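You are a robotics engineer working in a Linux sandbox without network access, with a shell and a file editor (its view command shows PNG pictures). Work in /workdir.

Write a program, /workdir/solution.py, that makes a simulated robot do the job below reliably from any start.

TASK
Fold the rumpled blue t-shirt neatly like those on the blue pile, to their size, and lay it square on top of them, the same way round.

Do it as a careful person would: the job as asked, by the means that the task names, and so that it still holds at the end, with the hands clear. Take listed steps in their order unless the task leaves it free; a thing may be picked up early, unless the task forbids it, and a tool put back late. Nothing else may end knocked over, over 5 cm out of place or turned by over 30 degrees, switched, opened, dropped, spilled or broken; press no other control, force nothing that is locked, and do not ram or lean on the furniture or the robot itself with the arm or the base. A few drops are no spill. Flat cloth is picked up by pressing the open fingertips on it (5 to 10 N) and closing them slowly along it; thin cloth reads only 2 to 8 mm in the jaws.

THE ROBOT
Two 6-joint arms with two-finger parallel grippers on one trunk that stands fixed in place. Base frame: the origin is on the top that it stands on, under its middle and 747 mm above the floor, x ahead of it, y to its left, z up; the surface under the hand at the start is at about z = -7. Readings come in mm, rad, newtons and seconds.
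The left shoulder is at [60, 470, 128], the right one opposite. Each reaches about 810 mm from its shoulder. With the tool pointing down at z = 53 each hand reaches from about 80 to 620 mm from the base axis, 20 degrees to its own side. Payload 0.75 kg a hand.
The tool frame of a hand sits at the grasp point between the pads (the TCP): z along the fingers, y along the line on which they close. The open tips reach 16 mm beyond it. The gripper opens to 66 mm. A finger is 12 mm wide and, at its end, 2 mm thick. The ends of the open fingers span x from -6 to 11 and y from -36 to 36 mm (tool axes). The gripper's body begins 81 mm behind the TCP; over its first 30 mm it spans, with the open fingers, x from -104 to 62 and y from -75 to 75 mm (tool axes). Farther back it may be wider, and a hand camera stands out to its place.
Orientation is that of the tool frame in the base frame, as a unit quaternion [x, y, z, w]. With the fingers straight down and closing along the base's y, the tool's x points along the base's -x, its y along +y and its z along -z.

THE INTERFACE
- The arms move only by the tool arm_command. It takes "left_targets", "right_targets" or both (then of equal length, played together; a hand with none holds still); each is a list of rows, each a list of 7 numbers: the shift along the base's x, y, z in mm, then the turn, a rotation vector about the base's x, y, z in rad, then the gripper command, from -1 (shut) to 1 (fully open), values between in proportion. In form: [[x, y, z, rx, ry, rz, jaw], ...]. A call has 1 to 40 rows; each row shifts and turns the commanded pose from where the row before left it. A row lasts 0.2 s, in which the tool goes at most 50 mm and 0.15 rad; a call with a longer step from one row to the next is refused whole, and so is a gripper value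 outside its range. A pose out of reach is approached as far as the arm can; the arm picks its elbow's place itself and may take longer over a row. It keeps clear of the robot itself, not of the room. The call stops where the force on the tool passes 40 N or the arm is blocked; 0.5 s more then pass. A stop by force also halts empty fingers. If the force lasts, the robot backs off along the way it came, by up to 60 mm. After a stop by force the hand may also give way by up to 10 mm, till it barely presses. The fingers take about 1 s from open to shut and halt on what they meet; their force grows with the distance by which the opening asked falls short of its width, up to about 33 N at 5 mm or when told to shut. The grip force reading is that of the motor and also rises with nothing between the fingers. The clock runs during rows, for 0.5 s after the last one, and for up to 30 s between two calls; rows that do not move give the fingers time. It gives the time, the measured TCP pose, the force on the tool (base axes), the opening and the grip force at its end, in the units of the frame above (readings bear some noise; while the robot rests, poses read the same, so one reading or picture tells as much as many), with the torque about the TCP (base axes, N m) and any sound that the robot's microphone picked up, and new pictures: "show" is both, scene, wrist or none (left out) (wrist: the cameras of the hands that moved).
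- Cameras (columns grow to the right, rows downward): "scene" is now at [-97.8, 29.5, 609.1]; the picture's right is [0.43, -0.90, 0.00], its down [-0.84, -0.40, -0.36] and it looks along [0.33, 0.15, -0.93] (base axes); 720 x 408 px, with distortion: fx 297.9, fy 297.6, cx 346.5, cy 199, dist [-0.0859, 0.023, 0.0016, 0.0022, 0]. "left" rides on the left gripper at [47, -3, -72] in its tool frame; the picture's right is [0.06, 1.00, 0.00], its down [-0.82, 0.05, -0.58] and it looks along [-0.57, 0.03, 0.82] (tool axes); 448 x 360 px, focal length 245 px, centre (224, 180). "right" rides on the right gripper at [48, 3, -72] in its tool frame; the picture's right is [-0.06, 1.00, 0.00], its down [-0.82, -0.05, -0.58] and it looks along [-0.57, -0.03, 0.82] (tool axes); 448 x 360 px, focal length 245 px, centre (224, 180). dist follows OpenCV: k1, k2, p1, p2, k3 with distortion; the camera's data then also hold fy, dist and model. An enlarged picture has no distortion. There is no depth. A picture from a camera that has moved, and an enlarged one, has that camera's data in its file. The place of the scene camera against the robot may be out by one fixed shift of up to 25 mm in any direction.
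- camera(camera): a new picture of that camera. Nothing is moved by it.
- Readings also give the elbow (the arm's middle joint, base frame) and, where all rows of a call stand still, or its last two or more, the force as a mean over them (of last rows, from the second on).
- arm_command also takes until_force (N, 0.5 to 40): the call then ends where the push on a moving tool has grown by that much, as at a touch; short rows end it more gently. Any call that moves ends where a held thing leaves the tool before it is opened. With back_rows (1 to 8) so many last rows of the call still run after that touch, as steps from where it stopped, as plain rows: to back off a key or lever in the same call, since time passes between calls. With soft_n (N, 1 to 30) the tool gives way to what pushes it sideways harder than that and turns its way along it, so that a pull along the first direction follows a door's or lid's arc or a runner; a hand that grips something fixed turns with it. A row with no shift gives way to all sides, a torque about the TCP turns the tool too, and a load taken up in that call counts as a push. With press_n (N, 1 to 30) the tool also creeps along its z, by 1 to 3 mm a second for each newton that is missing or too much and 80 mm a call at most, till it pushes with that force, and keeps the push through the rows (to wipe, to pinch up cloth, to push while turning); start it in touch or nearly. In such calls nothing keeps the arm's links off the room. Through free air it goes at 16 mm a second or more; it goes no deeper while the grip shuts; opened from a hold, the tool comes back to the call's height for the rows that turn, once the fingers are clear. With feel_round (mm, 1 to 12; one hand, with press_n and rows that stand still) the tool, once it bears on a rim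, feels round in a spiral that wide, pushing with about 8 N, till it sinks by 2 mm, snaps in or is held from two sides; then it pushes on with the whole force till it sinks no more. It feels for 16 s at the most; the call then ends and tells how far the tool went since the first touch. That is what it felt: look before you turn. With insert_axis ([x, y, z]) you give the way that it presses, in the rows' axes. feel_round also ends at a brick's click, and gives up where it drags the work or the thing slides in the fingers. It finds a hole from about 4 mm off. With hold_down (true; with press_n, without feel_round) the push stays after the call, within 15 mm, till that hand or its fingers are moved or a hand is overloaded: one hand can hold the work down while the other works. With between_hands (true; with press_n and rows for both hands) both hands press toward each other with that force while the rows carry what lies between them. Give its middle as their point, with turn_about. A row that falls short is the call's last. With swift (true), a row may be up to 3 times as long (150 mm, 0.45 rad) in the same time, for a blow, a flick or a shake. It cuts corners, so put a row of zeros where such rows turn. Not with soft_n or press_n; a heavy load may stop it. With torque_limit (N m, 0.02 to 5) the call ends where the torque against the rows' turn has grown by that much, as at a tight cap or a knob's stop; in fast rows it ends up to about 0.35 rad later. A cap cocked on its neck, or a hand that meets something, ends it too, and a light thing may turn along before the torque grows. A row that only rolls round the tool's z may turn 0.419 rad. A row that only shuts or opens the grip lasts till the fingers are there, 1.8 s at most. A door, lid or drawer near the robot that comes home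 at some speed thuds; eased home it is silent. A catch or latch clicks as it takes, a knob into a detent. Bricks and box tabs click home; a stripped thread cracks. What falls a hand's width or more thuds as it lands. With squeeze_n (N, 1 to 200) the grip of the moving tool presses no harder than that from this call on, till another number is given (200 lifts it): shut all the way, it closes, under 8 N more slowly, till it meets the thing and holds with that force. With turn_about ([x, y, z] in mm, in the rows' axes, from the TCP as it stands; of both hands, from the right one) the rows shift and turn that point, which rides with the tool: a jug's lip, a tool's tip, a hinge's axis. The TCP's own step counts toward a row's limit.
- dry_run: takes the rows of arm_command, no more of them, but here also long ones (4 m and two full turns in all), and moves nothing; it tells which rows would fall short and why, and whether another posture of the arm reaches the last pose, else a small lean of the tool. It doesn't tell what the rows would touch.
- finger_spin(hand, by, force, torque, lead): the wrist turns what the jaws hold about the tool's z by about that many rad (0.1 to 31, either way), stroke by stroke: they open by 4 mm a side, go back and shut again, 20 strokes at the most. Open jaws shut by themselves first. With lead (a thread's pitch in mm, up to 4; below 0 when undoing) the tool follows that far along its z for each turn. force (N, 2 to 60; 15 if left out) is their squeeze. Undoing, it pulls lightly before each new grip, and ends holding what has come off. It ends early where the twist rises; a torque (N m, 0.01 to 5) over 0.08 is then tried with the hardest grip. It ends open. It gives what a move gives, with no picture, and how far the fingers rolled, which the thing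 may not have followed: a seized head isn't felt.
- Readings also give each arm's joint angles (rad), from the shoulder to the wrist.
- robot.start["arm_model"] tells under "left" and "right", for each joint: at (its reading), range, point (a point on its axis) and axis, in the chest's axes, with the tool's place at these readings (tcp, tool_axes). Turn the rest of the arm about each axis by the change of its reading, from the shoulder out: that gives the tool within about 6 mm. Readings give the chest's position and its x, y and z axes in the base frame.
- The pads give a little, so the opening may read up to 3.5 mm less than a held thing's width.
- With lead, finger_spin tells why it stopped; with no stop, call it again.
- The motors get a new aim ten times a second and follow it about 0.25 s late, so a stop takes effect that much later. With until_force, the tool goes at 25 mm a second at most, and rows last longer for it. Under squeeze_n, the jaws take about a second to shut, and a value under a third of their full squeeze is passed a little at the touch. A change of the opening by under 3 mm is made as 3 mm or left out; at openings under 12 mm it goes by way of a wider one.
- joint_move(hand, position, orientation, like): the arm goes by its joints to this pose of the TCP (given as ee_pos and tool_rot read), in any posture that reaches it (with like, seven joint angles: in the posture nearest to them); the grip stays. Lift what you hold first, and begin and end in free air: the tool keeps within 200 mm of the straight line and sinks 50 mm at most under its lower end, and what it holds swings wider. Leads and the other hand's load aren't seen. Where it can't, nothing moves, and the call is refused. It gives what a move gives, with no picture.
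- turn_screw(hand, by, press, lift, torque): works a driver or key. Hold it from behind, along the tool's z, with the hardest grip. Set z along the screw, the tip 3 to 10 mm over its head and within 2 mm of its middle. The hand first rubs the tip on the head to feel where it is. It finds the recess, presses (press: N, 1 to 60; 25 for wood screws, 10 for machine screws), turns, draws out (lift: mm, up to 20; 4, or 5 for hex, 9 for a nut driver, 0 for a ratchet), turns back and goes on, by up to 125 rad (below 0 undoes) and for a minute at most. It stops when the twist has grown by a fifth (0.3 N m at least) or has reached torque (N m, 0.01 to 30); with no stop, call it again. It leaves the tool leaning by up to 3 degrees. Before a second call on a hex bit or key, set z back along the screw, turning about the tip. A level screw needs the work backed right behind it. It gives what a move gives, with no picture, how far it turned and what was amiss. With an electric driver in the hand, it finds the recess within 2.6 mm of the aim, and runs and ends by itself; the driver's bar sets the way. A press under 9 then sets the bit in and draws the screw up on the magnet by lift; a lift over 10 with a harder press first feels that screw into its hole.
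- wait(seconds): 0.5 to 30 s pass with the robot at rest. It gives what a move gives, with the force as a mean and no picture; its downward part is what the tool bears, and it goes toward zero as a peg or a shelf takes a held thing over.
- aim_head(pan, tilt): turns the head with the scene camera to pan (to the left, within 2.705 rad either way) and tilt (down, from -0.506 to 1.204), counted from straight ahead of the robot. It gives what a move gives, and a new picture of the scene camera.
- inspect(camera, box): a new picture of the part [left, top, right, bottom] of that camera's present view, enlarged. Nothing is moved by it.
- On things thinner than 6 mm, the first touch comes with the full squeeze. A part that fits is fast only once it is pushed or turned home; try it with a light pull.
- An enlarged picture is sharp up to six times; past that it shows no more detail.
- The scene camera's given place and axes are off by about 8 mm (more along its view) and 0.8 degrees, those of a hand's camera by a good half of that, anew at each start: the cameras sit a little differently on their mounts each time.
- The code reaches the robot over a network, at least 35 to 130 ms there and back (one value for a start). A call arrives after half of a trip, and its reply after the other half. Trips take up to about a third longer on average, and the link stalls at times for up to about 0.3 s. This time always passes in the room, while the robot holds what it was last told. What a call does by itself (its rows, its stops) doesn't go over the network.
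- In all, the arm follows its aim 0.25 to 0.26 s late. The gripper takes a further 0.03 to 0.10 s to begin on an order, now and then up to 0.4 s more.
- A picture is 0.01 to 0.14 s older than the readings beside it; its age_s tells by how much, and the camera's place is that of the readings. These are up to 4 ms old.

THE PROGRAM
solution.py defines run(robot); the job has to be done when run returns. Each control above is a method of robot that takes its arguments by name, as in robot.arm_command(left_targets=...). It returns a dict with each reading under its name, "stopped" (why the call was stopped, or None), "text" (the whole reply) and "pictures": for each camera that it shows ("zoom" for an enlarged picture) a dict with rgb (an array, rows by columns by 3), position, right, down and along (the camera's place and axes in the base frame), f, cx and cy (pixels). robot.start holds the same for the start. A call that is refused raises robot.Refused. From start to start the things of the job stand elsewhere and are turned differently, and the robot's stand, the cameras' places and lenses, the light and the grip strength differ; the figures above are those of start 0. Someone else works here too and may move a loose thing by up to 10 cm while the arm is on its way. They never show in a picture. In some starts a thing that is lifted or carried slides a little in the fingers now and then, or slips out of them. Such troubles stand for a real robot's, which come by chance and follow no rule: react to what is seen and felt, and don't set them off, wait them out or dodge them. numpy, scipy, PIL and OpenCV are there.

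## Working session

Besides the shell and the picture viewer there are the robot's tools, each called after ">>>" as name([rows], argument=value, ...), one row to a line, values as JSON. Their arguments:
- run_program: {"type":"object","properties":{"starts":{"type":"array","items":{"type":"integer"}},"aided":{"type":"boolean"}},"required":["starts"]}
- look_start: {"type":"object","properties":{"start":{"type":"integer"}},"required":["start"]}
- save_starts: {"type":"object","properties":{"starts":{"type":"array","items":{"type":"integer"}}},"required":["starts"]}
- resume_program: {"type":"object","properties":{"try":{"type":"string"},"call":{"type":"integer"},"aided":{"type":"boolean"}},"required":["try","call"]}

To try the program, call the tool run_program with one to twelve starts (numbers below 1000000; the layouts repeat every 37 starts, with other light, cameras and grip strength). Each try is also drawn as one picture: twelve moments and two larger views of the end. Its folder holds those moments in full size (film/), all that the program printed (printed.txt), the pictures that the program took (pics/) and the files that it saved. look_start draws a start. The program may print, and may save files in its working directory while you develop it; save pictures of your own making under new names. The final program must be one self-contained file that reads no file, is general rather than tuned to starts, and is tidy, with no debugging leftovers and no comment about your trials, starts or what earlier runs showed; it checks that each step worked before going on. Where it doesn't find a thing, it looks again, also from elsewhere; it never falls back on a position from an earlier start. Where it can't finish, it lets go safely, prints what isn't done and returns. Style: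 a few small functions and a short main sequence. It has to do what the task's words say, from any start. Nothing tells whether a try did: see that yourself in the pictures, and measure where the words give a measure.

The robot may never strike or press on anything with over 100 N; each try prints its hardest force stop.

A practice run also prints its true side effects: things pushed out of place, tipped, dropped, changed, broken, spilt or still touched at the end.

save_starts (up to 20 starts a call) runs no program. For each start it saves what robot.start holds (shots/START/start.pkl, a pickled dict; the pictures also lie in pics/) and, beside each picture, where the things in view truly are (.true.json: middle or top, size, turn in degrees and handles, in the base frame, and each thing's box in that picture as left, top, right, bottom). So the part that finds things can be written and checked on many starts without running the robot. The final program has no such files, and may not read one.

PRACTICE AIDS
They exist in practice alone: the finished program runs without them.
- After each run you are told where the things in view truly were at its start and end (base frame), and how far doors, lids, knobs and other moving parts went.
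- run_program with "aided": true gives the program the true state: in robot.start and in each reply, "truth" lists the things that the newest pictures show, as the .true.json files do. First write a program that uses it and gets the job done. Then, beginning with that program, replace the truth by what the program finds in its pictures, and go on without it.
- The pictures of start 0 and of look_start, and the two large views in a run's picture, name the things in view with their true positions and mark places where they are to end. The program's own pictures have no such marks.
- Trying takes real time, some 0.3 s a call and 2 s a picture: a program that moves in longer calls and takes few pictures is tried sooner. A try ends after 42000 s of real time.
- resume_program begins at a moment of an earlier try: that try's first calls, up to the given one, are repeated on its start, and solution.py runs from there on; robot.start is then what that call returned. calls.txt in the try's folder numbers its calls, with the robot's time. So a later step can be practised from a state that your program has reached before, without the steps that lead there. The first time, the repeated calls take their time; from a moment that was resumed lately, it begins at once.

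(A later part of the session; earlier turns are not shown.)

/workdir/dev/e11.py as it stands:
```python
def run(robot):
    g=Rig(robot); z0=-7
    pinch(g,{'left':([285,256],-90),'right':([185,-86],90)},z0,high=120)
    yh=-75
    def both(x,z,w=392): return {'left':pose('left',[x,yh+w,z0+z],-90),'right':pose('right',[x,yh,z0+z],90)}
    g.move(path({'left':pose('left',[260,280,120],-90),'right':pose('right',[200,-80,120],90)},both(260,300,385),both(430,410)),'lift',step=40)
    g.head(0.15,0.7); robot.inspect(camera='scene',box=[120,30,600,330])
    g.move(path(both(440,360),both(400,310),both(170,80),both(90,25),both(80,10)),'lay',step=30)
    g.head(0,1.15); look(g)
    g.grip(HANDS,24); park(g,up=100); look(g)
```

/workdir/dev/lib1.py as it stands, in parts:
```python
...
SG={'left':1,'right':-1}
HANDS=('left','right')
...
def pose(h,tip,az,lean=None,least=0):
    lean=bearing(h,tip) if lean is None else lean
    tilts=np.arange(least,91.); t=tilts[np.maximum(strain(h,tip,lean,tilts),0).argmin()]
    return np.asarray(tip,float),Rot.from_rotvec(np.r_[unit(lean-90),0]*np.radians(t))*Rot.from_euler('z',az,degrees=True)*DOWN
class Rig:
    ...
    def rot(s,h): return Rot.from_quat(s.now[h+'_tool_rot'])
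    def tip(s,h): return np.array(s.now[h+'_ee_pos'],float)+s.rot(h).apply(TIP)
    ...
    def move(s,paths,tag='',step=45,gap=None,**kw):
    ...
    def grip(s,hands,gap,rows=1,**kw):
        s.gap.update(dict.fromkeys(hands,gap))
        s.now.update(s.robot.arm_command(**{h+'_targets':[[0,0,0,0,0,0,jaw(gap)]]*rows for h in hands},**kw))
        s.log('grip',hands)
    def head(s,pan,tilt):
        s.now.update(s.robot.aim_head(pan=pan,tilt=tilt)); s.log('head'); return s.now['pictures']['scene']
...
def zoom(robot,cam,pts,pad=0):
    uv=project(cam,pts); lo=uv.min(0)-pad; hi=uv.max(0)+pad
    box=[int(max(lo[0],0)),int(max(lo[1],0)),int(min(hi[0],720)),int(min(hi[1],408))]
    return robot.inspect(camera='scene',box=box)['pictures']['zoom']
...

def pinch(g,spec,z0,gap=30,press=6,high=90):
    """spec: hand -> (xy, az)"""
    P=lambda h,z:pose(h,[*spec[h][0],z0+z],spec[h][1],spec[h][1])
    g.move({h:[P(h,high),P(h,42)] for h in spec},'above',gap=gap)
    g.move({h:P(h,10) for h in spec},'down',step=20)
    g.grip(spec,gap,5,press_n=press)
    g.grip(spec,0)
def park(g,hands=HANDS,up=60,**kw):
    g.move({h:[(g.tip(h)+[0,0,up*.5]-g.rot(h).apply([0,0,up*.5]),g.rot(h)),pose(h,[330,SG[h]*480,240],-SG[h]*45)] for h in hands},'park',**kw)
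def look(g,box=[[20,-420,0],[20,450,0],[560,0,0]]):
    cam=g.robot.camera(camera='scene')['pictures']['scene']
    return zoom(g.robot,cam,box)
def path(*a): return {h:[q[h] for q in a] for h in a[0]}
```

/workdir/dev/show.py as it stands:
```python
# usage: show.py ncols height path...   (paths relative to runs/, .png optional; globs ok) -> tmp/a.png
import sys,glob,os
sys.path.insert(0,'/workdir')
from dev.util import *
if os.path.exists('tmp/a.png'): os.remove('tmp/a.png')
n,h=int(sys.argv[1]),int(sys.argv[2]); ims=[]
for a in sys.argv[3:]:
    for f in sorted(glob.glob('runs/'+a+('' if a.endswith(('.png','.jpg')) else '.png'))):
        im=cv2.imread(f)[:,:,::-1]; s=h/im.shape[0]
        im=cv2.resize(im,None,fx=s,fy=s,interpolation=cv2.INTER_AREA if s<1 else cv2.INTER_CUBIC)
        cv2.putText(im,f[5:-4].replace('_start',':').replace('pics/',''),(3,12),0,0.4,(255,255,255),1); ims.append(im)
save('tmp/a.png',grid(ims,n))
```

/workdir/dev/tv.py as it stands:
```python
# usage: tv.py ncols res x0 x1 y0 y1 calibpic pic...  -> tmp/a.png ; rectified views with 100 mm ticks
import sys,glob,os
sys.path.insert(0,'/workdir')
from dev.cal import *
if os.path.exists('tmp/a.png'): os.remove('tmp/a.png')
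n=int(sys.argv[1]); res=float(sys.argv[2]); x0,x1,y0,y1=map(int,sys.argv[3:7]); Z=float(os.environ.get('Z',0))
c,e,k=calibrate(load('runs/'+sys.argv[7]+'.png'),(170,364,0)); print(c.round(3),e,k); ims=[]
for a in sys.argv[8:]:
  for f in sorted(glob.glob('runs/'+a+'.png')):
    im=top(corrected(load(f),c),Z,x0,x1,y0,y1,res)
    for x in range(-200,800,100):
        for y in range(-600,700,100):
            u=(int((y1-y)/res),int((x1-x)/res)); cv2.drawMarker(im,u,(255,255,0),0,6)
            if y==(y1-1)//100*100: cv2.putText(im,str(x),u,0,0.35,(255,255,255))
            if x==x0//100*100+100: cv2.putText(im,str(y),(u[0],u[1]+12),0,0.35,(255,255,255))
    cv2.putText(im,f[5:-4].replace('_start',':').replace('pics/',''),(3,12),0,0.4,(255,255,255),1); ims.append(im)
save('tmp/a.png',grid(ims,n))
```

View /workdir/tmp/a.png

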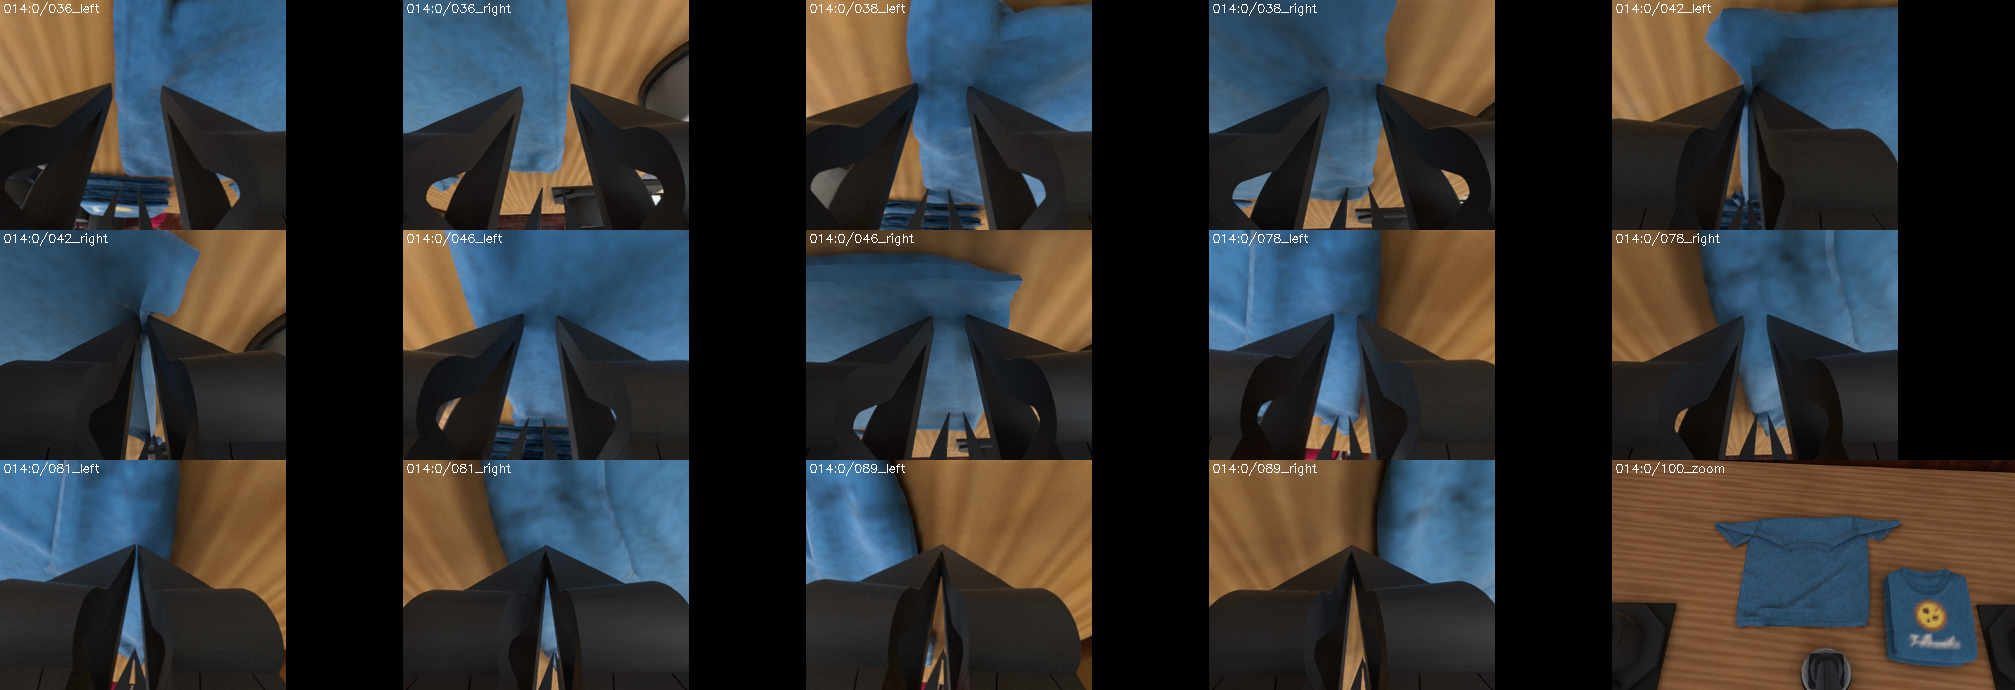

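```bash
cd /workdir && cat > dev/e12.py <<'E'
def run(robot):
    g=Rig(robot); z0=-7
    T=[((150,150),(148,-40),40,8,0),((230,170),(230,-60),34,8,90),((290,130),(290,-30),44,8,90),((385,115),(385,-25),40,4,90),((435,150),(435,-50),44,8,90),((200,120),(200,-20),40,8,0),((300,180),(300,-80),40,8,0)]
    for i,(a,b,gap,press,az) in enumerate(T):
        spec={'left':(a,-az),'right':(b,az)}
        P=lambda h,z:pose(h,[*spec[h][0],z0+z],spec[h][1],spec[h][1],0)
        print('--',a,b,gap,press,file=open('log.txt','a'))
        g.move({h:([P(h,120)] if i==0 else [(g.tip(h)+[0,0,40],g.rot(h)),P(h,60)])+[P(h,35)] for h in spec},'above',gap=gap,show='none')
        g.move({h:P(h,8) for h in spec},'down',step=20)
        g.grip(spec,gap,4,press_n=press,show='wrist' if i in(0,3) else 'none')
        g.grip(spec,0)
        g.move({h:P(h,80) for h in spec},'LIFT',step=30,show='wrist' if i in(0,3,4) else 'none')
        g.move({h:P(h,10) for h in spec},'back',gap=gap)
    park(g); look(g)
E
cat dev/lib1.py dev/e12.py > solution.py
```

```text
(no output)
```

>>> resume_program(try="007_start0", call=24, aided=true)

```text
start 0: the program ran to its end; ended at 127 s after 45 calls; force stops 9, the hardest at 57 N; side effects: none; picture: runs/015_start0/film.png
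truly, at the start (base frame, mm): rumpled blue t-shirt middle [189.0, 171.0, 18.0], its own corners (two of the hem, then the upper outer ends) [[205.0, 160.0, -6.0], [186.0, 224.0, -6.0], [173.0, 264.0, -2.0], [236.0, 83.0, -6.0]], the middle of its top edge [217.0, 282.0, -6.0], 24% lying open; folded blue t-shirt middle [135.0, -229.0, 45.0], turned -93.0 degrees; folded blue t-shirt middle [148.0, -231.0, 23.0], turned -92.0 degrees; folded blue t-shirt middle [139.0, -227.0, 3.0], turned -94.0 degrees
truly, at the end (base frame, mm): rumpled blue t-shirt middle [249.0, 65.0, 1.0], its own corners (two of the hem, then the upper outer ends) [[92.0, 181.0, 4.0], [128.0, -75.0, -6.0], [344.0, -157.0, 4.0], [279.0, 300.0, 1.0]], the middle of its top edge [253.0, 78.0, -1.0], 55% lying open; folded blue t-shirt middle [135.0, -229.0, 45.0], turned -93.0 degrees; folded blue t-shirt middle [148.0, -231.0, 23.0], turned -92.0 degrees; folded blue t-shirt middle [139.0, -227.0, 3.0], turned -94.0 degrees
```

```bash
cd /workdir && grep -E '^(--|grip|LIFT)' runs/015_start0/log.txt | sed 's/\[\[.*\],\[/[/; s/real [0-9]* //' | cut -c1-200; python3 dev/show.py 4 230 '015_start0/pics/*[tm]'
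```

```text
-- (150, 150) (148, -40) 40 8
grip t 54.2  | l [148, 147, -6] t0 F[0, 1, 17] g39.6 | r [147, -39, -5] t1 F[0, 0, 16] g40.0 [361,44,-1]] 0.75 17
grip t 59.9  | l [148, 144, -6] t1 F[1, -4, 14] g4.1 | r [148, -36, -6] t1 F[-1, 0, 15] g3.3 [361,44,-1]] 0.71 17
LIFT e23 t 61.2  | l [144, 153, 55] t2 F[-1, -10, -7] g4.4 | r [145, -45, 50] t2 F[0, 8, -6] g3.3 [342,46,-1]] 0.68 70
-- (230, 170) (230, -60) 34 8
grip t 68.3  | l [232, 168, -6] t0 F[0, -1, 21] g33.7 | r [233, -59, -6] t1 F[0, 2, 11] g34.4 [343,46,-1]] 0.69 24
grip t 74.0  | l [235, 167, -6] t1 F[4, -2, 17] g4.1 | r [233, -58, -6] t1 F[-2, -6, 9] g6.7 [337,45,-1]] 0.67 21
LIFT e27 t 75.2  | l [224, 180, 51] t3 F[1, -1, -6] g1.9 | r [228, -68, 47] t3 F[1, 0, -6] g3.3 [313,46,-1]] 0.62 64
-- (290, 130) (290, -30) 44 8
grip t 80.3  | l [280, 170, 19] t2 F[2, -2, 2] g44.0 | r [284, -64, 22] t2 F[4, 6, 2] g44.4 [314,45,-1]] 0.62 32
grip t 81.8  | l [280, 170, 19] t2 F[2, -3, 1] g0.0 | r [283, -64, 20] t2 F[1, 1, 0] g0.0 [314,45,-1]] 0.62 32
LIFT MISS 54 hardest at 57 N stopped in row 3 (right hand): the force on the tool passed its limit at 52 N (the readings are from after the stop) (hand on the other arm); the commanded pose is now the
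-- (385, 115) (385, -25) 40 4
grip t 88.6  | l [381, 170, 23] t4 F[5, -4, 0] g40.3 | r [388, -69, 29] t3 F[8, 8, 1] g40.3 [314,45,-1]] 0.62 32
grip t 90.1  | l [381, 170, 23] t3 F[5, -5, 0] g0.0 | r [388, -70, 28] t3 F[7, 8, -1] g0.0 [314,45,-1]] 0.62 32
LIFT MISS 61 hardest at 57 N stopped in row 3 (right hand): the force on the tool passed its limit at 40 N (the readings are from after the stop) (hand on the other arm); the commanded pose is now the
-- (435, 150) (435, -50) 44 8
grip t 96.5  | l [443, 164, -7] t1 F[1, 21, 16] g42.2 | r [448, -58, 7] t1 F[1, -21, 11] g44.0 [314,45,-1]] 0.62 32
grip t 98.0  | l [451, 162, -8] t1 F[3, 20, 2] g0.0 | r [448, -57, 7] t1 F[-9, -28, 7] g0.0 [314,45,-1]] 0.62 32
LIFT e38 t 99.2  | l [434, 165, 37] t5 F[0, 28, -13] g0.0 | r [441, -65, 51] t2 F[1, -30, 2] g0.0 [314,45,-1]] 0.62 32
-- (200, 120) (200, -20) 40 8
grip t 106.5  | l [209, 127, -5] t2 F[7, 10, 15] g39.2 | r [210, -23, -3] t2 F[3, -7, 10] g40.0 [286,49,-1]] 0.59 30
grip t 112.2  | l [206, 127, -6] t2 F[6, 9, 6] g4.4 | r [209, -24, -4] t2 F[0, -17, 6] g3.3 [278,51,-2]] 0.57 30
LIFT e20 t 113.4  | l [197, 126, 53] t3 F[0, 19, -7] g4.4 | r [198, -28, 54] t3 F[-1, -22, -5] g3.3 [249,49,15]] 0.53 70
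-- (300, 180) (300, -80) 40 8
grip t 118.6  | l [302, 179, -4] t1 F[-1, 0, 15] g40.0 | r [301, -78, -4] t1 F[1, 2, 10] g39.6 [247,51,-1]] 0.53 37
grip t 120.9  | l [302, 178, -4] t1 F[-4, 3, 14] g4.4 | r [302, -77, -4] t1 F[0, 0, 9] g5.5 [257,50,2]] 0.51 35
LIFT e25 t 122.2  | l [296, 184, 51] t3 F[1, -3, -6] g4.4 | r [295, -82, 48] t3 F[-1, 3, -5] g5.5 [253,50,40]] 0.49 70
```

View /workdir/tmp/a.png

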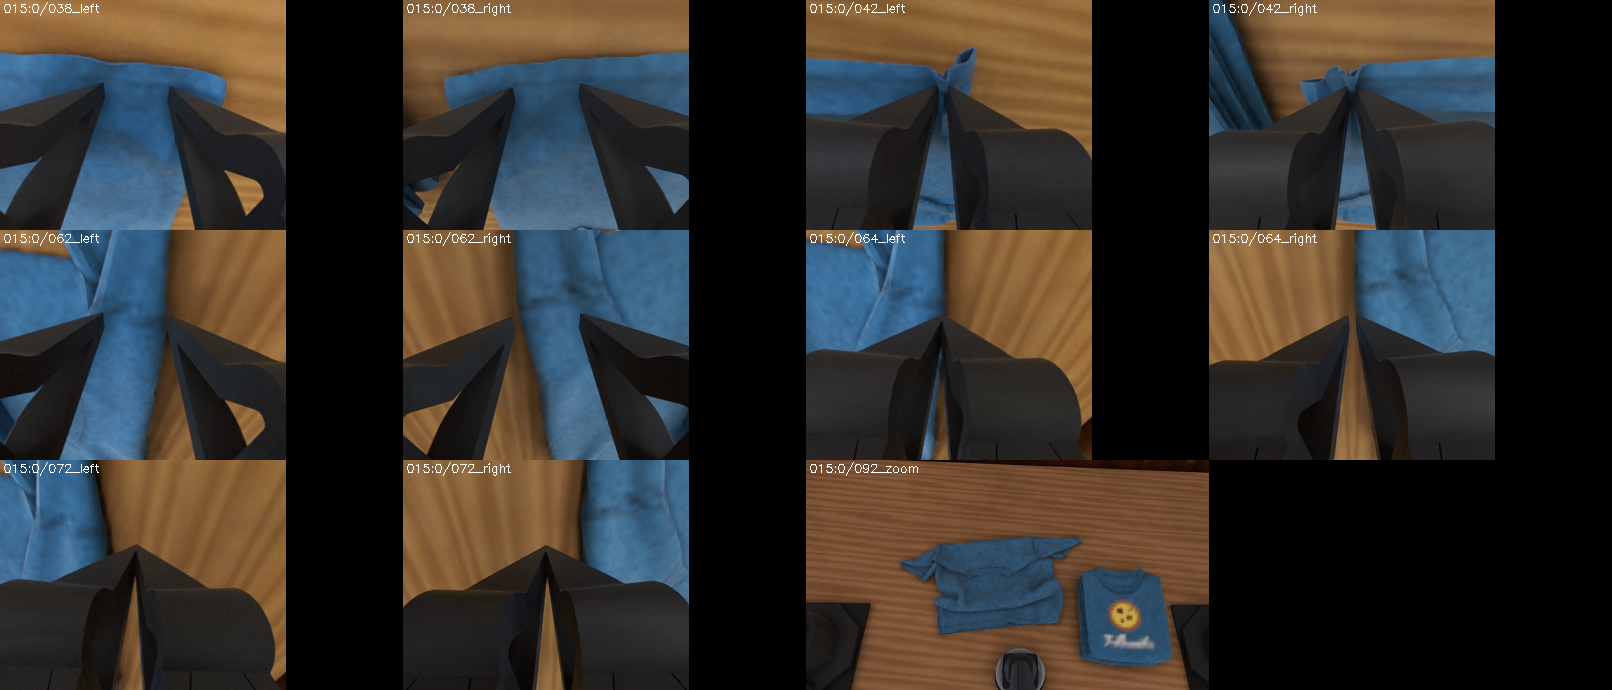

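```bash
cd /workdir
sed -i 's/def pinch(g,spec,z0,gap=30,press=6,high=90):/def pinch(g,spec,z0,gap=40,press=8,high=90,least=0):/; s/spec\[h\]\[1\],spec\[h\]\[1\])$/spec[h][1],spec[h][1],least)/; s/g.grip(spec,gap,5,press_n=press)/g.grip(spec,gap,5,press_n=press,show="wrist")/' dev/lib1.py && tail -15 dev/lib1.py | head -8; sed -i 's/\[185,-86\]/[185,-80]/; s/w=392/w=385/; s/,385),both/,378),both/' dev/e11.py; cat dev/lib1.py dev/e11.py > solution.py
```

```text
def pinch(g,spec,z0,gap=40,press=8,high=90,least=0):
    """spec: hand -> (xy, az)"""
    P=lambda h,z:pose(h,[*spec[h][0],z0+z],spec[h][1],spec[h][1],least)
    g.move({h:[P(h,high),P(h,42)] for h in spec},'above',gap=gap)
    g.move({h:P(h,10) for h in spec},'down',step=20)
    g.grip(spec,gap,5,press_n=press,show="wrist")
```

>>> resume_program(try="012_start0", call=36, aided=true)

```text
start 0: the program ran to its end; ended at 107 s after 15 calls; force stops 0; side effects: none; picture: runs/016_start0/film.png
truly, at the start (base frame, mm): rumpled blue t-shirt middle [189.0, 171.0, 18.0], its own corners (two of the hem, then the upper outer ends) [[205.0, 160.0, -6.0], [186.0, 224.0, -6.0], [173.0, 264.0, -2.0], [236.0, 83.0, -6.0]], the middle of its top edge [217.0, 282.0, -6.0], 24% lying open; folded blue t-shirt middle [135.0, -229.0, 45.0], turned -93.0 degrees; folded blue t-shirt middle [148.0, -231.0, 23.0], turned -92.0 degrees; folded blue t-shirt middle [139.0, -227.0, 3.0], turned -94.0 degrees
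truly, at the end (base frame, mm): rumpled blue t-shirt middle [205.0, 128.0, 0.0], its own corners (two of the hem, then the upper outer ends) [[280.0, -80.0, -6.0], [161.0, -80.0, 4.0], [222.0, 247.0, 17.0], [383.0, 174.0, 2.0]], the middle of its top edge [183.0, 315.0, -6.0], 73% lying open; folded blue t-shirt middle [135.0, -230.0, 45.0], turned -93.0 degrees; folded blue t-shirt middle [148.0, -232.0, 23.0], turned -91.0 degrees; folded blue t-shirt middle [140.0, -228.0, 3.0], turned -94.0 degrees
```

```bash
cd /workdir && cat runs/016_start0/log.txt | sed 's/real [0-9]* //'; python3 dev/show.py 2 400 '016_start0/pics/*zoom'
```

```text
above e10 t 80.7  | l [290, 257, 40] t0 F[1, 1, 5] g40.3 | r [192, -85, 41] t0 F[2, 3, 4] g40.0 [[26,-76,13],[203,-80,-6],[425,186,1],[-15,260,-3],[186,290,-6]] 0.79 29
down e3 t 81.7  | l [286, 259, 2] t0 F[1, 0, 4] g40.3 | r [186, -80, 2] t0 F[2, 2, 4] g40.0 [[26,-76,13],[203,-80,-6],[425,186,1],[-15,260,-3],[186,290,-6]] 0.79 29
grip t 83.4  | l [286, 258, -7] t1 F[-2, 4, 17] g40.7 | r [186, -77, -6] t1 F[1, -2, 15] g40.0 [[26,-76,13],[204,-78,-7],[425,186,1],[-15,260,-3],[187,289,-6]] 0.78 29
grip t 89.0  | l [284, 256, -6] t1 F[-3, -1, 25] g1.9 | r [189, -78, -6] t1 F[4, 1, 16] g3.3 [[24,-78,6],[191,-78,-7],[423,193,0],[-26,260,-2],[206,289,-6]] 0.79 29
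lift e32 t 92.7  | l [430, 312, 393] t18 F[-9, 4, -13] g1.5 | r [431, -69, 371] t40 F[9, 10, 8] g3.0 [[440,-50,159],[455,-62,282],[470,284,260],[413,220,53],[433,322,293]] 0.20 401
head t 94.1  [[432,-49,160],[451,-61,282],[463,284,259],[410,221,54],[434,322,293]] 0.18 402
lay e27 t 99.1  | l [83, 311, 10] t1 F[0, 1, 6] g1.5 | r [76, -83, 30] t3 F[2, 2, 4] g3.0 [[279,-81,-6],[161,-78,15],[220,246,19],[383,174,2],[183,315,-6]] 0.72 44
head t 100.6  [[279,-81,-6],[160,-78,14],[219,246,21],[383,174,2],[182,315,-6]] 0.71 44
grip t 102.8  | l [83, 311, 10] t1 F[0, -2, -2] g23.7 | r [76, -83, 29] t3 F[0, -1, -1] g23.7 [[280,-80,-6],[161,-80,4],[222,247,17],[383,174,2],[183,315,-6]] 0.73 23
park e9 t 106.3  | l [323, 478, 234] t0 F[-7, -1, -5] g23.7 | r [325, -477, 236] t0 F[-8, 1, -7] g23.7 [[280,-80,-6],[161,-80,4],[222,247,17],[383,174,2],[183,315,-6]] 0.73 22
```

View /workdir/tmp/a.png

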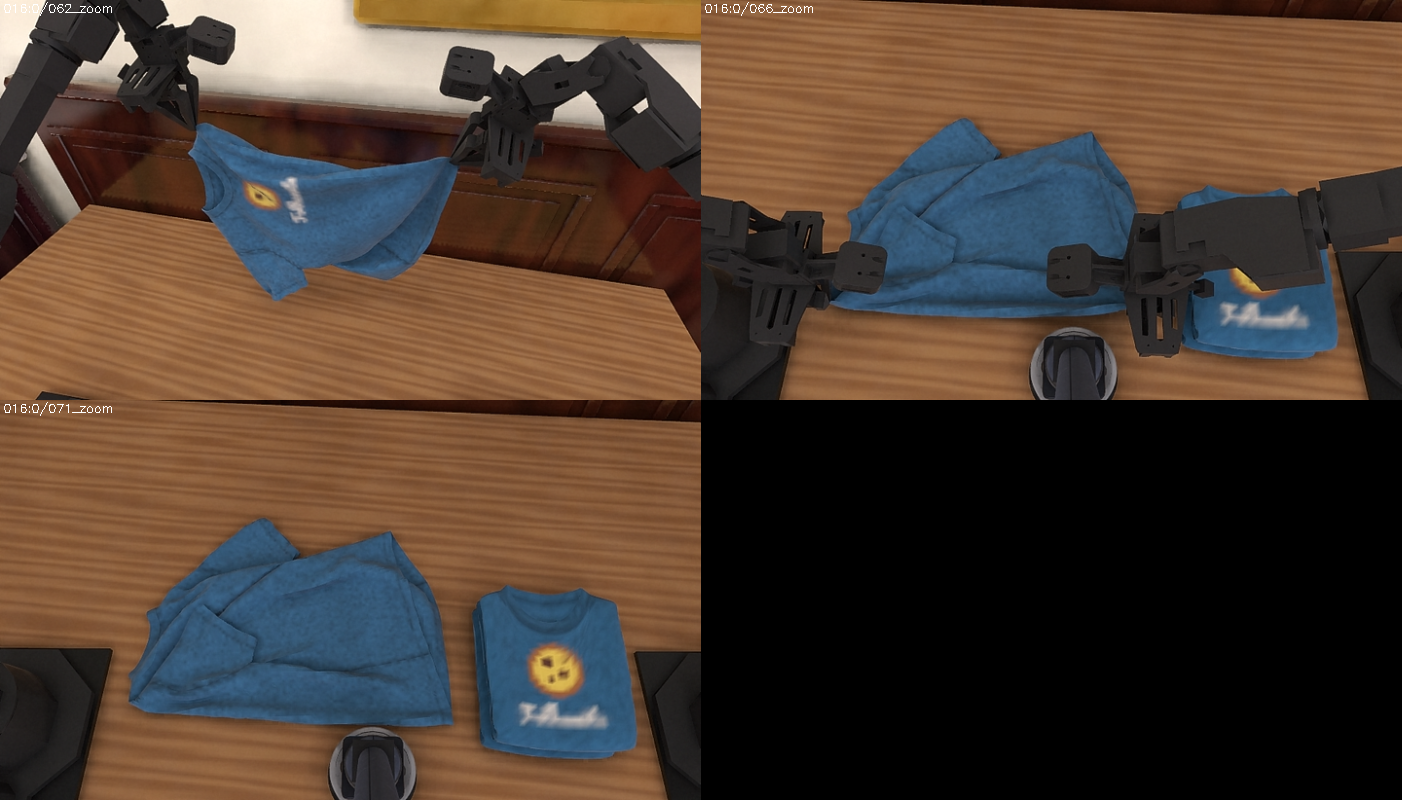

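```bash
cd /workdir && sed -n 37,44p runs/016_start0/calls.txt; cat > dev/e13.py <<'E'
def run(robot):
    g=Rig(robot); z0=-7
    for k in range(2):
        g.grip(['left'],0,8,press_n=2,insert_axis=[0,1,0])
    robot.inspect(camera='scene',box=[120,30,600,330])
    w=np.linalg.norm(g.tip('left')-g.tip('right')); yh=-85
    def both(x,z): return {'left':pose('left',[x,yh+w,z0+z],-90),'right':pose('right',[x,yh,z0+z],90)}
    g.move(path(both(440,350),both(400,300)),'lay',step=30)
    robot.inspect(camera='scene',box=[120,60,600,360])
    g.move(path(both(280,180)),'lay',step=30)
    g.move(path(both(170,80),both(90,25),both(80,10)),'lay',step=30)
    g.head(0,1.15)
    g.grip(HANDS,24); park(g,up=100); look(g)
E
cat dev/lib1.py dev/e13.py > solution.py
```

```text
37 80.7 s arm_command
38 81.7 s arm_command
39 83.4 s arm_command
40 89.0 s arm_command
41 92.7 s arm_command
42 94.1 s aim_head
43 94.3 s inspect
44 99.1 s arm_command
```

>>> resume_program(try="016_start0", call=42, aided=true)

```text
start 0: the program ran to its end; ended at 113 s after 12 calls; force stops 0; side effects: none; picture: runs/017_start0/film.png
truly, at the start (base frame, mm): rumpled blue t-shirt middle [189.0, 171.0, 18.0], its own corners (two of the hem, then the upper outer ends) [[205.0, 160.0, -6.0], [186.0, 224.0, -6.0], [173.0, 264.0, -2.0], [236.0, 83.0, -6.0]], the middle of its top edge [217.0, 282.0, -6.0], 24% lying open; folded blue t-shirt middle [135.0, -229.0, 45.0], turned -93.0 degrees; folded blue t-shirt middle [148.0, -231.0, 23.0], turned -92.0 degrees; folded blue t-shirt middle [139.0, -227.0, 3.0], turned -94.0 degrees
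truly, at the end (base frame, mm): rumpled blue t-shirt middle [204.0, 133.0, 0.0], its own corners (two of the hem, then the upper outer ends) [[283.0, -76.0, -6.0], [165.0, -76.0, 2.0], [218.0, 250.0, 8.0], [386.0, 182.0, -1.0]], the middle of its top edge [176.0, 321.0, -6.0], 74% lying open; folded blue t-shirt middle [135.0, -230.0, 45.0], turned -93.0 degrees; folded blue t-shirt middle [148.0, -232.0, 23.0], turned -91.0 degrees; folded blue t-shirt middle [140.0, -228.0, 3.0], turned -94.0 degrees
```

```bash
cd /workdir && cat runs/017_start0/log.txt | sed 's/real [0-9]* //'; python3 dev/show.py 2 400 '017_start0/pics/*zoom'
```

```text
grip t 96.4  | l [436, 322, 388] t17 F[6, -3, 8] g1.5 [[430,-47,160],[451,-60,282],[465,284,254],[407,218,52],[436,328,287]] 0.17 396
grip t 98.6  | l [439, 332, 382] t16 F[12, -6, 12] g1.5 [[433,-46,160],[452,-59,282],[464,282,250],[408,216,50],[436,335,281]] 0.17 390
lay e21 t 100.4  | l [397, 318, 295] t0 F[12, -5, 6] g1.5 | r [396, -93, 312] t19 F[-10, -13, -13] g2.6 [[385,-78,101],[413,-85,223],[416,252,164],[399,169,-1],[383,313,194]] 0.17 323
lay e7 t 102.7  | l [279, 319, 179] t1 F[7, -5, 3] g1.5 | r [280, -83, 167] t1 F[5, 10, 4] g2.6 [[327,-71,-6],[304,-72,86],[321,269,48],[391,173,-1],[282,326,80]] 0.33 189
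lay e12 t 105.5  | l [77, 315, 11] t1 F[1, 1, 5] g1.5 | r [79, -85, 16] t1 F[0, 2, 5] g3.0 [[282,-76,-6],[163,-77,6],[216,250,12],[387,182,-1],[176,322,-6]] 0.72 30
head t 107.0  [[282,-76,-6],[163,-77,5],[216,250,12],[386,182,-1],[176,322,-6]] 0.72 29
grip t 108.9  | l [77, 315, 11] t2 F[0, 0, 1] g23.7 | r [79, -86, 15] t1 F[1, 1, -1] g23.7 [[283,-76,-6],[165,-76,2],[218,250,8],[386,182,-1],[176,321,-6]] 0.74 22
park e10 t 112.3  | l [325, 476, 235] t1 F[-6, 0, -5] g23.7 | r [325, -480, 231] t0 F[-7, 1, -6] g23.7 [[283,-76,-6],[165,-76,2],[218,250,8],[386,182,-1],[176,321,-6]] 0.74 22
```

View /workdir/tmp/a.png

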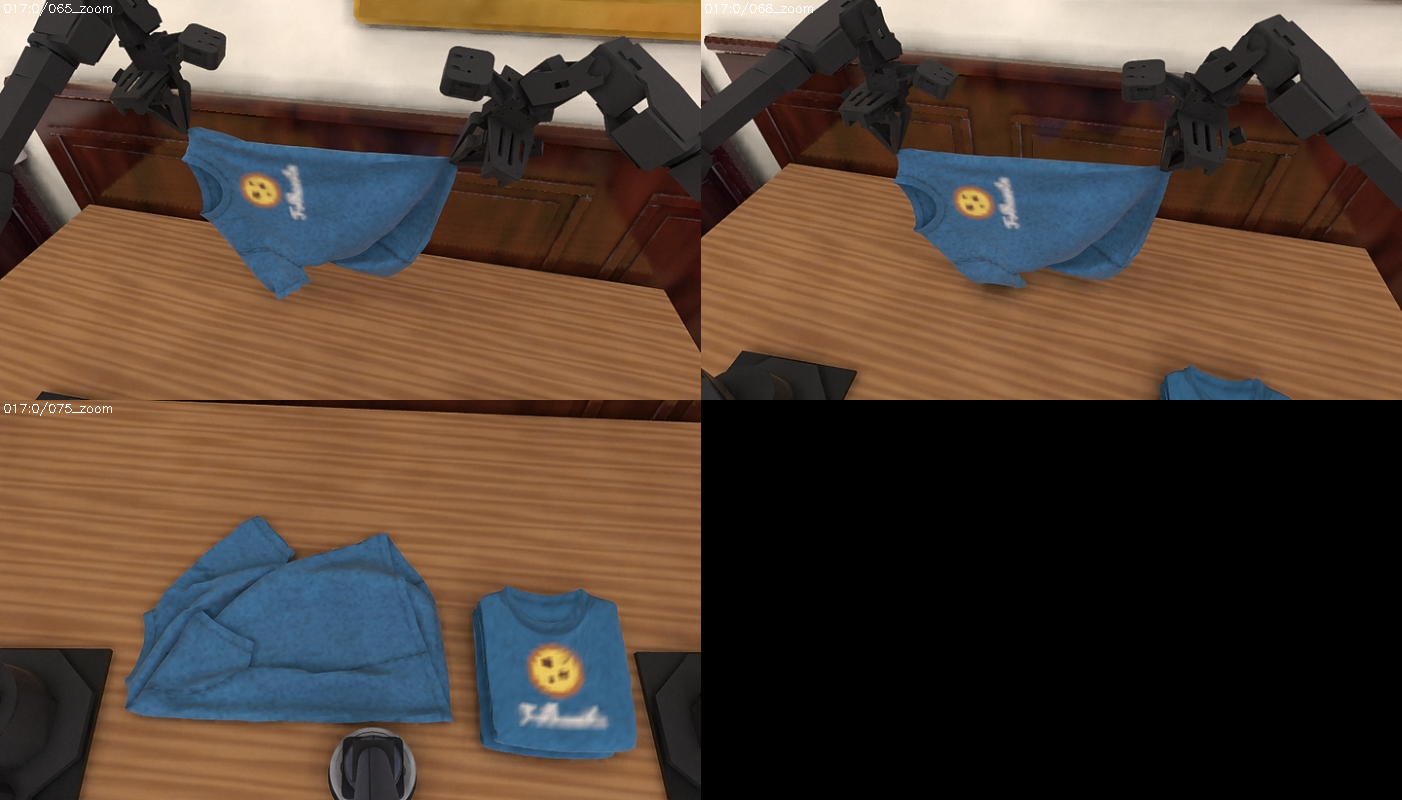

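```bash
cd /workdir; tail -4 runs/017_start0/calls.txt; Z=-2 python3 dev/tv.py 1 1 0 450 -200 400 007_start0/pics/030_scene '017_start0/pics/075_zoom'
```

```text
51 108.9 s arm_command
52 112.3 s arm_command
53 112.5 s camera
54 112.6 s inspect
[ 2.3440e+00  1.5264e+01  9.6560e+00  2.1000e-02 -4.0000e-03  6.0000e-03] 0.07524865816816373 159
```

View /workdir/tmp/a.png

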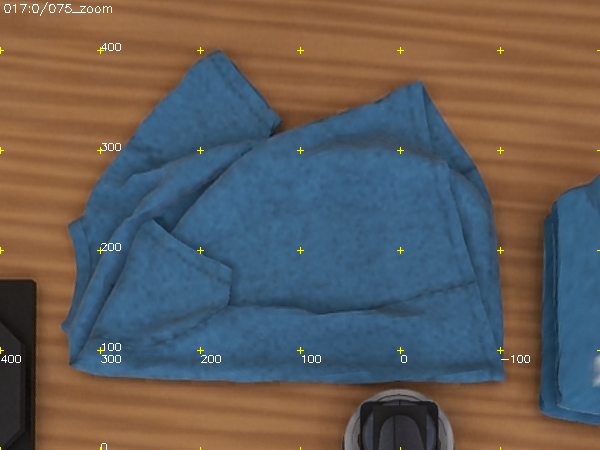

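```bash
cd /workdir
cat > dev/e14.py <<'E'
def run(robot):
    g=Rig(robot)
    g.move({h:pose(h,[300,SG[h]*520,240],0) for h in HANDS},'park')
    T=[]
    for pan in (0.8,-0.8,0):
        cam=g.head(pan,1.15); T.append(g.now['truth'])
    zoom(robot,cam,[[-90,-400,0],[-90,400,0],[500,0,0]])
    json.dump(T,open('truth.json','w'))
E
cat dev/lib1.py dev/e14.py > solution.py
```

```text
(no output)
```

>>> run_program(starts=[37,38,39,40,41,42,43,45,48,49,55,56], aided=true)

```text
start 37: the program ran to its end; ended at 6 s after 5 calls; force stops 0; side effects: none; picture: runs/018_start37/film.png
truly, at the start (base frame, mm): rumpled blue t-shirt middle [189.0, 171.0, 16.0], its own corners (two of the hem, then the upper outer ends) [[205.0, 160.0, -9.0], [186.0, 224.0, -8.0], [173.0, 264.0, -4.0], [236.0, 83.0, -9.0]], the middle of its top edge [217.0, 282.0, -8.0], 24% lying open; folded blue t-shirt middle [135.0, -229.0, 42.0], turned -93.0 degrees; folded blue t-shirt middle [148.0, -231.0, 21.0], turned -92.0 degrees; folded blue t-shirt middle [139.0, -227.0, 0.0], turned -94.0 degrees
truly, at the end (base frame, mm): rumpled blue t-shirt middle [189.0, 171.0, 16.0], its own corners (two of the hem, then the upper outer ends) [[205.0, 160.0, -9.0], [186.0, 224.0, -8.0], [173.0, 264.0, -4.0], [236.0, 83.0, -9.0]], the middle of its top edge [217.0, 282.0, -8.0], 24% lying open; folded blue t-shirt middle [135.0, -229.0, 42.0], turned -93.0 degrees; folded blue t-shirt middle [148.0, -231.0, 21.0], turned -92.0 degrees; folded blue t-shirt middle [139.0, -227.0, 0.0], turned -94.0 degrees

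start 38: the program ran to its end; ended at 8 s after 5 calls; force stops 0; side effects: none; picture: runs/018_start38/film.png
truly, at the start (base frame, mm): rumpled blue t-shirt middle [289.0, -128.0, 25.0], its own corners (two of the hem, then the upper outer ends) [[274.0, -117.0, 1.0], [291.0, -182.0, 1.0], [302.0, -222.0, 5.0], [246.0, -39.0, 0.0]], the middle of its top edge [258.0, -239.0, 1.0], 24% lying open; folded blue t-shirt middle [255.0, 279.0, 52.0], turned 90.0 degrees; folded blue t-shirt middle [242.0, 280.0, 30.0], turned 92.0 degrees; folded blue t-shirt middle [251.0, 277.0, 10.0], turned 89.0 degrees
truly, at the end (base frame, mm): rumpled blue t-shirt middle [289.0, -128.0, 25.0], its own corners (two of the hem, then the upper outer ends) [[274.0, -117.0, 1.0], [291.0, -182.0, 1.0], [302.0, -222.0, 5.0], [246.0, -39.0, 0.0]], the middle of its top edge [258.0, -239.0, 1.0], 24% lying open; folded blue t-shirt middle [255.0, 279.0, 52.0], turned 90.0 degrees; folded blue t-shirt middle [242.0, 280.0, 30.0], turned 92.0 degrees; folded blue t-shirt middle [251.0, 277.0, 10.0], turned 89.0 degrees

start 39: the program ran to its end; ended at 7 s after 5 calls; force stops 0; side effects: none; picture: runs/018_start39/film.png
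truly, at the start (base frame, mm): rumpled blue t-shirt middle [201.0, -207.0, 19.0], its own corners (two of the hem, then the upper outer ends) [[182.0, -202.0, -6.0], [222.0, -256.0, -6.0], [247.0, -289.0, -2.0], [128.0, -140.0, -6.0]], the middle of its top edge [212.0, -321.0, -6.0], 24% lying open; folded blue t-shirt middle [184.0, 232.0, 45.0], turned 87.0 degrees; folded blue t-shirt middle [171.0, 233.0, 24.0], turned 89.0 degrees; folded blue t-shirt middle [180.0, 230.0, 3.0], turned 86.0 degrees
truly, at the end (base frame, mm): rumpled blue t-shirt middle [201.0, -207.0, 19.0], its own corners (two of the hem, then the upper outer ends) [[182.0, -202.0, -6.0], [222.0, -256.0, -6.0], [247.0, -289.0, -2.0], [128.0, -140.0, -6.0]], the middle of its top edge [212.0, -321.0, -6.0], 24% lying open; folded blue t-shirt middle [184.0, 232.0, 45.0], turned 87.0 degrees; folded blue t-shirt middle [171.0, 233.0, 24.0], turned 89.0 degrees; folded blue t-shirt middle [180.0, 230.0, 3.0], turned 86.0 degrees

start 40: the program ran to its end; ended at 7 s after 5 calls; force stops 0; side effects: none; picture: runs/018_start40/film.png
truly, at the start (base frame, mm): rumpled blue t-shirt middle [228.0, -202.0, 24.0], its own corners (two of the hem, then the upper outer ends) [[209.0, -200.0, 0.0], [257.0, -247.0, 0.0], [288.0, -276.0, 4.0], [145.0, -148.0, 0.0]], the middle of its top edge [259.0, -313.0, 0.0], 24% lying open; folded blue t-shirt middle [240.0, 218.0, 51.0], turned 91.0 degrees; folded blue t-shirt middle [227.0, 218.0, 29.0], turned 92.0 degrees; folded blue t-shirt middle [235.0, 215.0, 9.0], turned 89.0 degrees
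truly, at the end (base frame, mm): rumpled blue t-shirt middle [228.0, -202.0, 24.0], its own corners (two of the hem, then the upper outer ends) [[209.0, -200.0, 0.0], [257.0, -247.0, 0.0], [288.0, -276.0, 4.0], [145.0, -148.0, 0.0]], the middle of its top edge [259.0, -313.0, 0.0], 24% lying open; folded blue t-shirt middle [240.0, 218.0, 51.0], turned 91.0 degrees; folded blue t-shirt middle [227.0, 218.0, 29.0], turned 92.0 degrees; folded blue t-shirt middle [235.0, 215.0, 9.0], turned 89.0 degrees

start 41: the program ran to its end; ended at 7 s after 5 calls; force stops 0; side effects: none; picture: runs/018_start41/film.png
truly, at the start (base frame, mm): rumpled blue t-shirt middle [126.0, 146.0, 23.0], its own corners (two of the hem, then the upper outer ends) [[143.0, 139.0, -2.0], [111.0, 197.0, -2.0], [91.0, 234.0, 2.0], [189.0, 70.0, -2.0]], the middle of its top edge [130.0, 261.0, -2.0], 24% lying open; folded blue t-shirt middle [84.0, -241.0, 49.0], turned -94.0 degrees; folded blue t-shirt middle [97.0, -243.0, 28.0], turned -93.0 degrees; folded blue t-shirt middle [89.0, -239.0, 7.0], turned -96.0 degrees
truly, at the end (base frame, mm): rumpled blue t-shirt middle [126.0, 146.0, 23.0], its own corners (two of the hem, then the upper outer ends) [[143.0, 139.0, -2.0], [111.0, 197.0, -2.0], [91.0, 234.0, 2.0], [189.0, 70.0, -2.0]], the middle of its top edge [130.0, 261.0, -2.0], 24% lying open; folded blue t-shirt middle [84.0, -241.0, 49.0], turned -94.0 degrees; folded blue t-shirt middle [97.0, -243.0, 28.0], turned -93.0 degrees; folded blue t-shirt middle [89.0, -239.0, 7.0], turned -96.0 degrees

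start 42: the program ran to its end; ended at 7 s after 5 calls; force stops 0; side effects: none; picture: runs/018_start42/film.png
truly, at the start (base frame, mm): rumpled blue t-shirt middle [262.0, -199.0, 17.0], its own corners (two of the hem, then the upper outer ends) [[247.0, -187.0, -7.0], [264.0, -252.0, -7.0], [275.0, -293.0, -3.0], [219.0, -110.0, -8.0]], the middle of its top edge [231.0, -309.0, -7.0], 24% lying open; folded blue t-shirt middle [203.0, 244.0, 43.0], turned 94.0 degrees; folded blue t-shirt middle [190.0, 244.0, 22.0], turned 95.0 degrees; folded blue t-shirt middle [199.0, 241.0, 2.0], turned 92.0 degrees
truly, at the end (base frame, mm): rumpled blue t-shirt middle [262.0, -199.0, 17.0], its own corners (two of the hem, then the upper outer ends) [[247.0, -187.0, -7.0], [264.0, -252.0, -7.0], [275.0, -293.0, -3.0], [219.0, -110.0, -8.0]], the middle of its top edge [231.0, -309.0, -7.0], 24% lying open; folded blue t-shirt middle [203.0, 244.0, 43.0], turned 94.0 degrees; folded blue t-shirt middle [190.0, 244.0, 22.0], turned 95.0 degrees; folded blue t-shirt middle [199.0, 241.0, 2.0], turned 92.0 degrees

start 43: the program ran to its end; ended at 8 s after 5 calls; force stops 0; side effects: none; picture: runs/018_start43/film.png
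truly, at the start (base frame, mm): rumpled blue t-shirt middle [147.0, -170.0, 20.0], its own corners (two of the hem, then the upper outer ends) [[128.0, -168.0, -4.0], [176.0, -215.0, -4.0], [206.0, -244.0, 0.0], [64.0, -116.0, -4.0]], the middle of its top edge [177.0, -281.0, -4.0], 24% lying open; folded blue t-shirt middle [137.0, 192.0, 47.0], turned 92.0 degrees; folded blue t-shirt middle [124.0, 193.0, 26.0], turned 93.0 degrees; folded blue t-shirt middle [133.0, 190.0, 5.0], turned 91.0 degrees
truly, at the end (base frame, mm): rumpled blue t-shirt middle [147.0, -170.0, 20.0], its own corners (two of the hem, then the upper outer ends) [[128.0, -168.0, -4.0], [176.0, -215.0, -4.0], [206.0, -244.0, 0.0], [64.0, -116.0, -4.0]], the middle of its top edge [177.0, -281.0, -4.0], 24% lying open; folded blue t-shirt middle [137.0, 192.0, 47.0], turned 92.0 degrees; folded blue t-shirt middle [124.0, 193.0, 26.0], turned 93.0 degrees

start 45: the program ran to its end; ended at 7 s after 5 calls; force stops 0; side effects: none; picture: runs/018_start45/film.png
truly, at the start (base frame, mm): rumpled blue t-shirt middle [295.0, -241.0, 19.0], its own corners (two of the hem, then the upper outer ends) [[276.0, -239.0, -5.0], [324.0, -285.0, -5.0], [355.0, -314.0, -1.0], [212.0, -188.0, -6.0]], the middle of its top edge [326.0, -351.0, -5.0], 24% lying open; folded blue t-shirt middle [176.0, 163.0, 45.0], turned 96.0 degrees
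truly, at the end (base frame, mm): rumpled blue t-shirt middle [295.0, -241.0, 19.0], its own corners (two of the hem, then the upper outer ends) [[276.0, -239.0, -5.0], [324.0, -285.0, -5.0], [355.0, -314.0, -1.0], [212.0, -188.0, -6.0]], the middle of its top edge [326.0, -351.0, -5.0], 24% lying open; folded blue t-shirt middle [176.0, 163.0, 45.0], turned 96.0 degrees; folded blue t-shirt middle [163.0, 162.0, 24.0], turned 97.0 degrees

start 48: the program ran to its end; ended at 7 s after 5 calls; force stops 0; side effects: none; picture: runs/018_start48/film.png
truly, at the start (base frame, mm): rumpled blue t-shirt middle [253.0, -268.0, 23.0], its own corners (two of the hem, then the upper outer ends) [[235.0, -262.0, -2.0], [273.0, -317.0, -1.0], [297.0, -352.0, 3.0], [182.0, -199.0, -2.0]], the middle of its top edge [261.0, -382.0, -1.0], 24% lying open; folded blue t-shirt middle [205.0, 158.0, 49.0], turned 92.0 degrees; folded blue t-shirt middle [191.0, 158.0, 28.0], turned 93.0 degrees
truly, at the end (base frame, mm): rumpled blue t-shirt middle [253.0, -268.0, 23.0], its own corners (two of the hem, then the upper outer ends) [[235.0, -262.0, -2.0], [273.0, -317.0, -1.0], [297.0, -352.0, 3.0], [182.0, -199.0, -2.0]], the middle of its top edge [261.0, -382.0, -1.0], 24% lying open; folded blue t-shirt middle [205.0, 158.0, 49.0], turned 92.0 degrees; folded blue t-shirt middle [191.0, 158.0, 28.0], turned 93.0 degrees

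start 49: the program ran to its end; ended at 7 s after 5 calls; force stops 0; side effects: none; picture: runs/018_start49/film.png
truly, at the start (base frame, mm): rumpled blue t-shirt middle [153.0, -241.0, 16.0], its own corners (two of the hem, then the upper outer ends) [[135.0, -235.0, -8.0], [170.0, -292.0, -8.0], [192.0, -327.0, -4.0], [85.0, -169.0, -9.0]], the middle of its top edge [155.0, -356.0, -8.0], 24% lying open; folded blue t-shirt middle [155.0, 195.0, 42.0], turned 84.0 degrees; folded blue t-shirt middle [142.0, 198.0, 21.0], turned 85.0 degrees; folded blue t-shirt middle [150.0, 194.0, 1.0], turned 82.0 degrees
truly, at the end (base frame, mm): rumpled blue t-shirt middle [153.0, -241.0, 16.0], its own corners (two of the hem, then the upper outer ends) [[135.0, -235.0, -8.0], [170.0, -292.0, -8.0], [192.0, -327.0, -4.0], [85.0, -169.0, -9.0]], the middle of its top edge [155.0, -356.0, -8.0], 24% lying open; folded blue t-shirt middle [155.0, 195.0, 42.0], turned 84.0 degrees; folded blue t-shirt middle [142.0, 198.0, 21.0], turned 85.0 degrees; folded blue t-shirt middle [150.0, 194.0, 1.0], turned 82.0 degrees

start 55: the program ran to its end; ended at 8 s after 5 calls; force stops 0; side effects: none; picture: runs/018_start55/film.png
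truly, at the start (base frame, mm): rumpled blue t-shirt middle [36.0, -176.0, 17.0], its own corners (two of the hem, then the upper outer ends) [[18.0, -172.0, -8.0], [59.0, -225.0, -7.0], [85.0, -257.0, -3.0], [-39.0, -112.0, -8.0]], the middle of its top edge [51.0, -290.0, -7.0], 24% lying open
truly, at the end (base frame, mm): rumpled blue t-shirt middle [36.0, -176.0, 17.0], its own corners (two of the hem, then the upper outer ends) [[18.0, -172.0, -8.0], [59.0, -225.0, -7.0], [85.0, -257.0, -3.0], [-39.0, -112.0, -8.0]], the middle of its top edge [51.0, -290.0, -7.0], 24% lying open

start 56: the program ran to its end; ended at 7 s after 5 calls; force stops 0; side effects: none; picture: runs/018_start56/film.png
truly, at the start (base frame, mm): rumpled blue t-shirt middle [105.0, -163.0, 18.0], its own corners (two of the hem, then the upper outer ends) [[86.0, -160.0, -7.0], [131.0, -209.0, -6.0], [160.0, -240.0, -2.0], [25.0, -105.0, -7.0]], the middle of its top edge [129.0, -275.0, -6.0], 24% lying open; folded blue t-shirt middle [96.0, 236.0, 44.0], turned 93.0 degrees; folded blue t-shirt middle [83.0, 236.0, 23.0], turned 95.0 degrees
truly, at the end (base frame, mm): rumpled blue t-shirt middle [105.0, -163.0, 18.0], its own corners (two of the hem, then the upper outer ends) [[86.0, -160.0, -7.0], [131.0, -209.0, -6.0], [160.0, -240.0, -2.0], [25.0, -105.0, -7.0]], the middle of its top edge [129.0, -275.0, -6.0], 24% lying open; folded blue t-shirt middle [96.0, 236.0, 44.0], turned 93.0 degrees; folded blue t-shirt middle [83.0, 236.0, 23.0], turned 95.0 degrees; folded blue t-shirt middle [92.0, 233.0, 2.0], turned 92.0 degrees
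```

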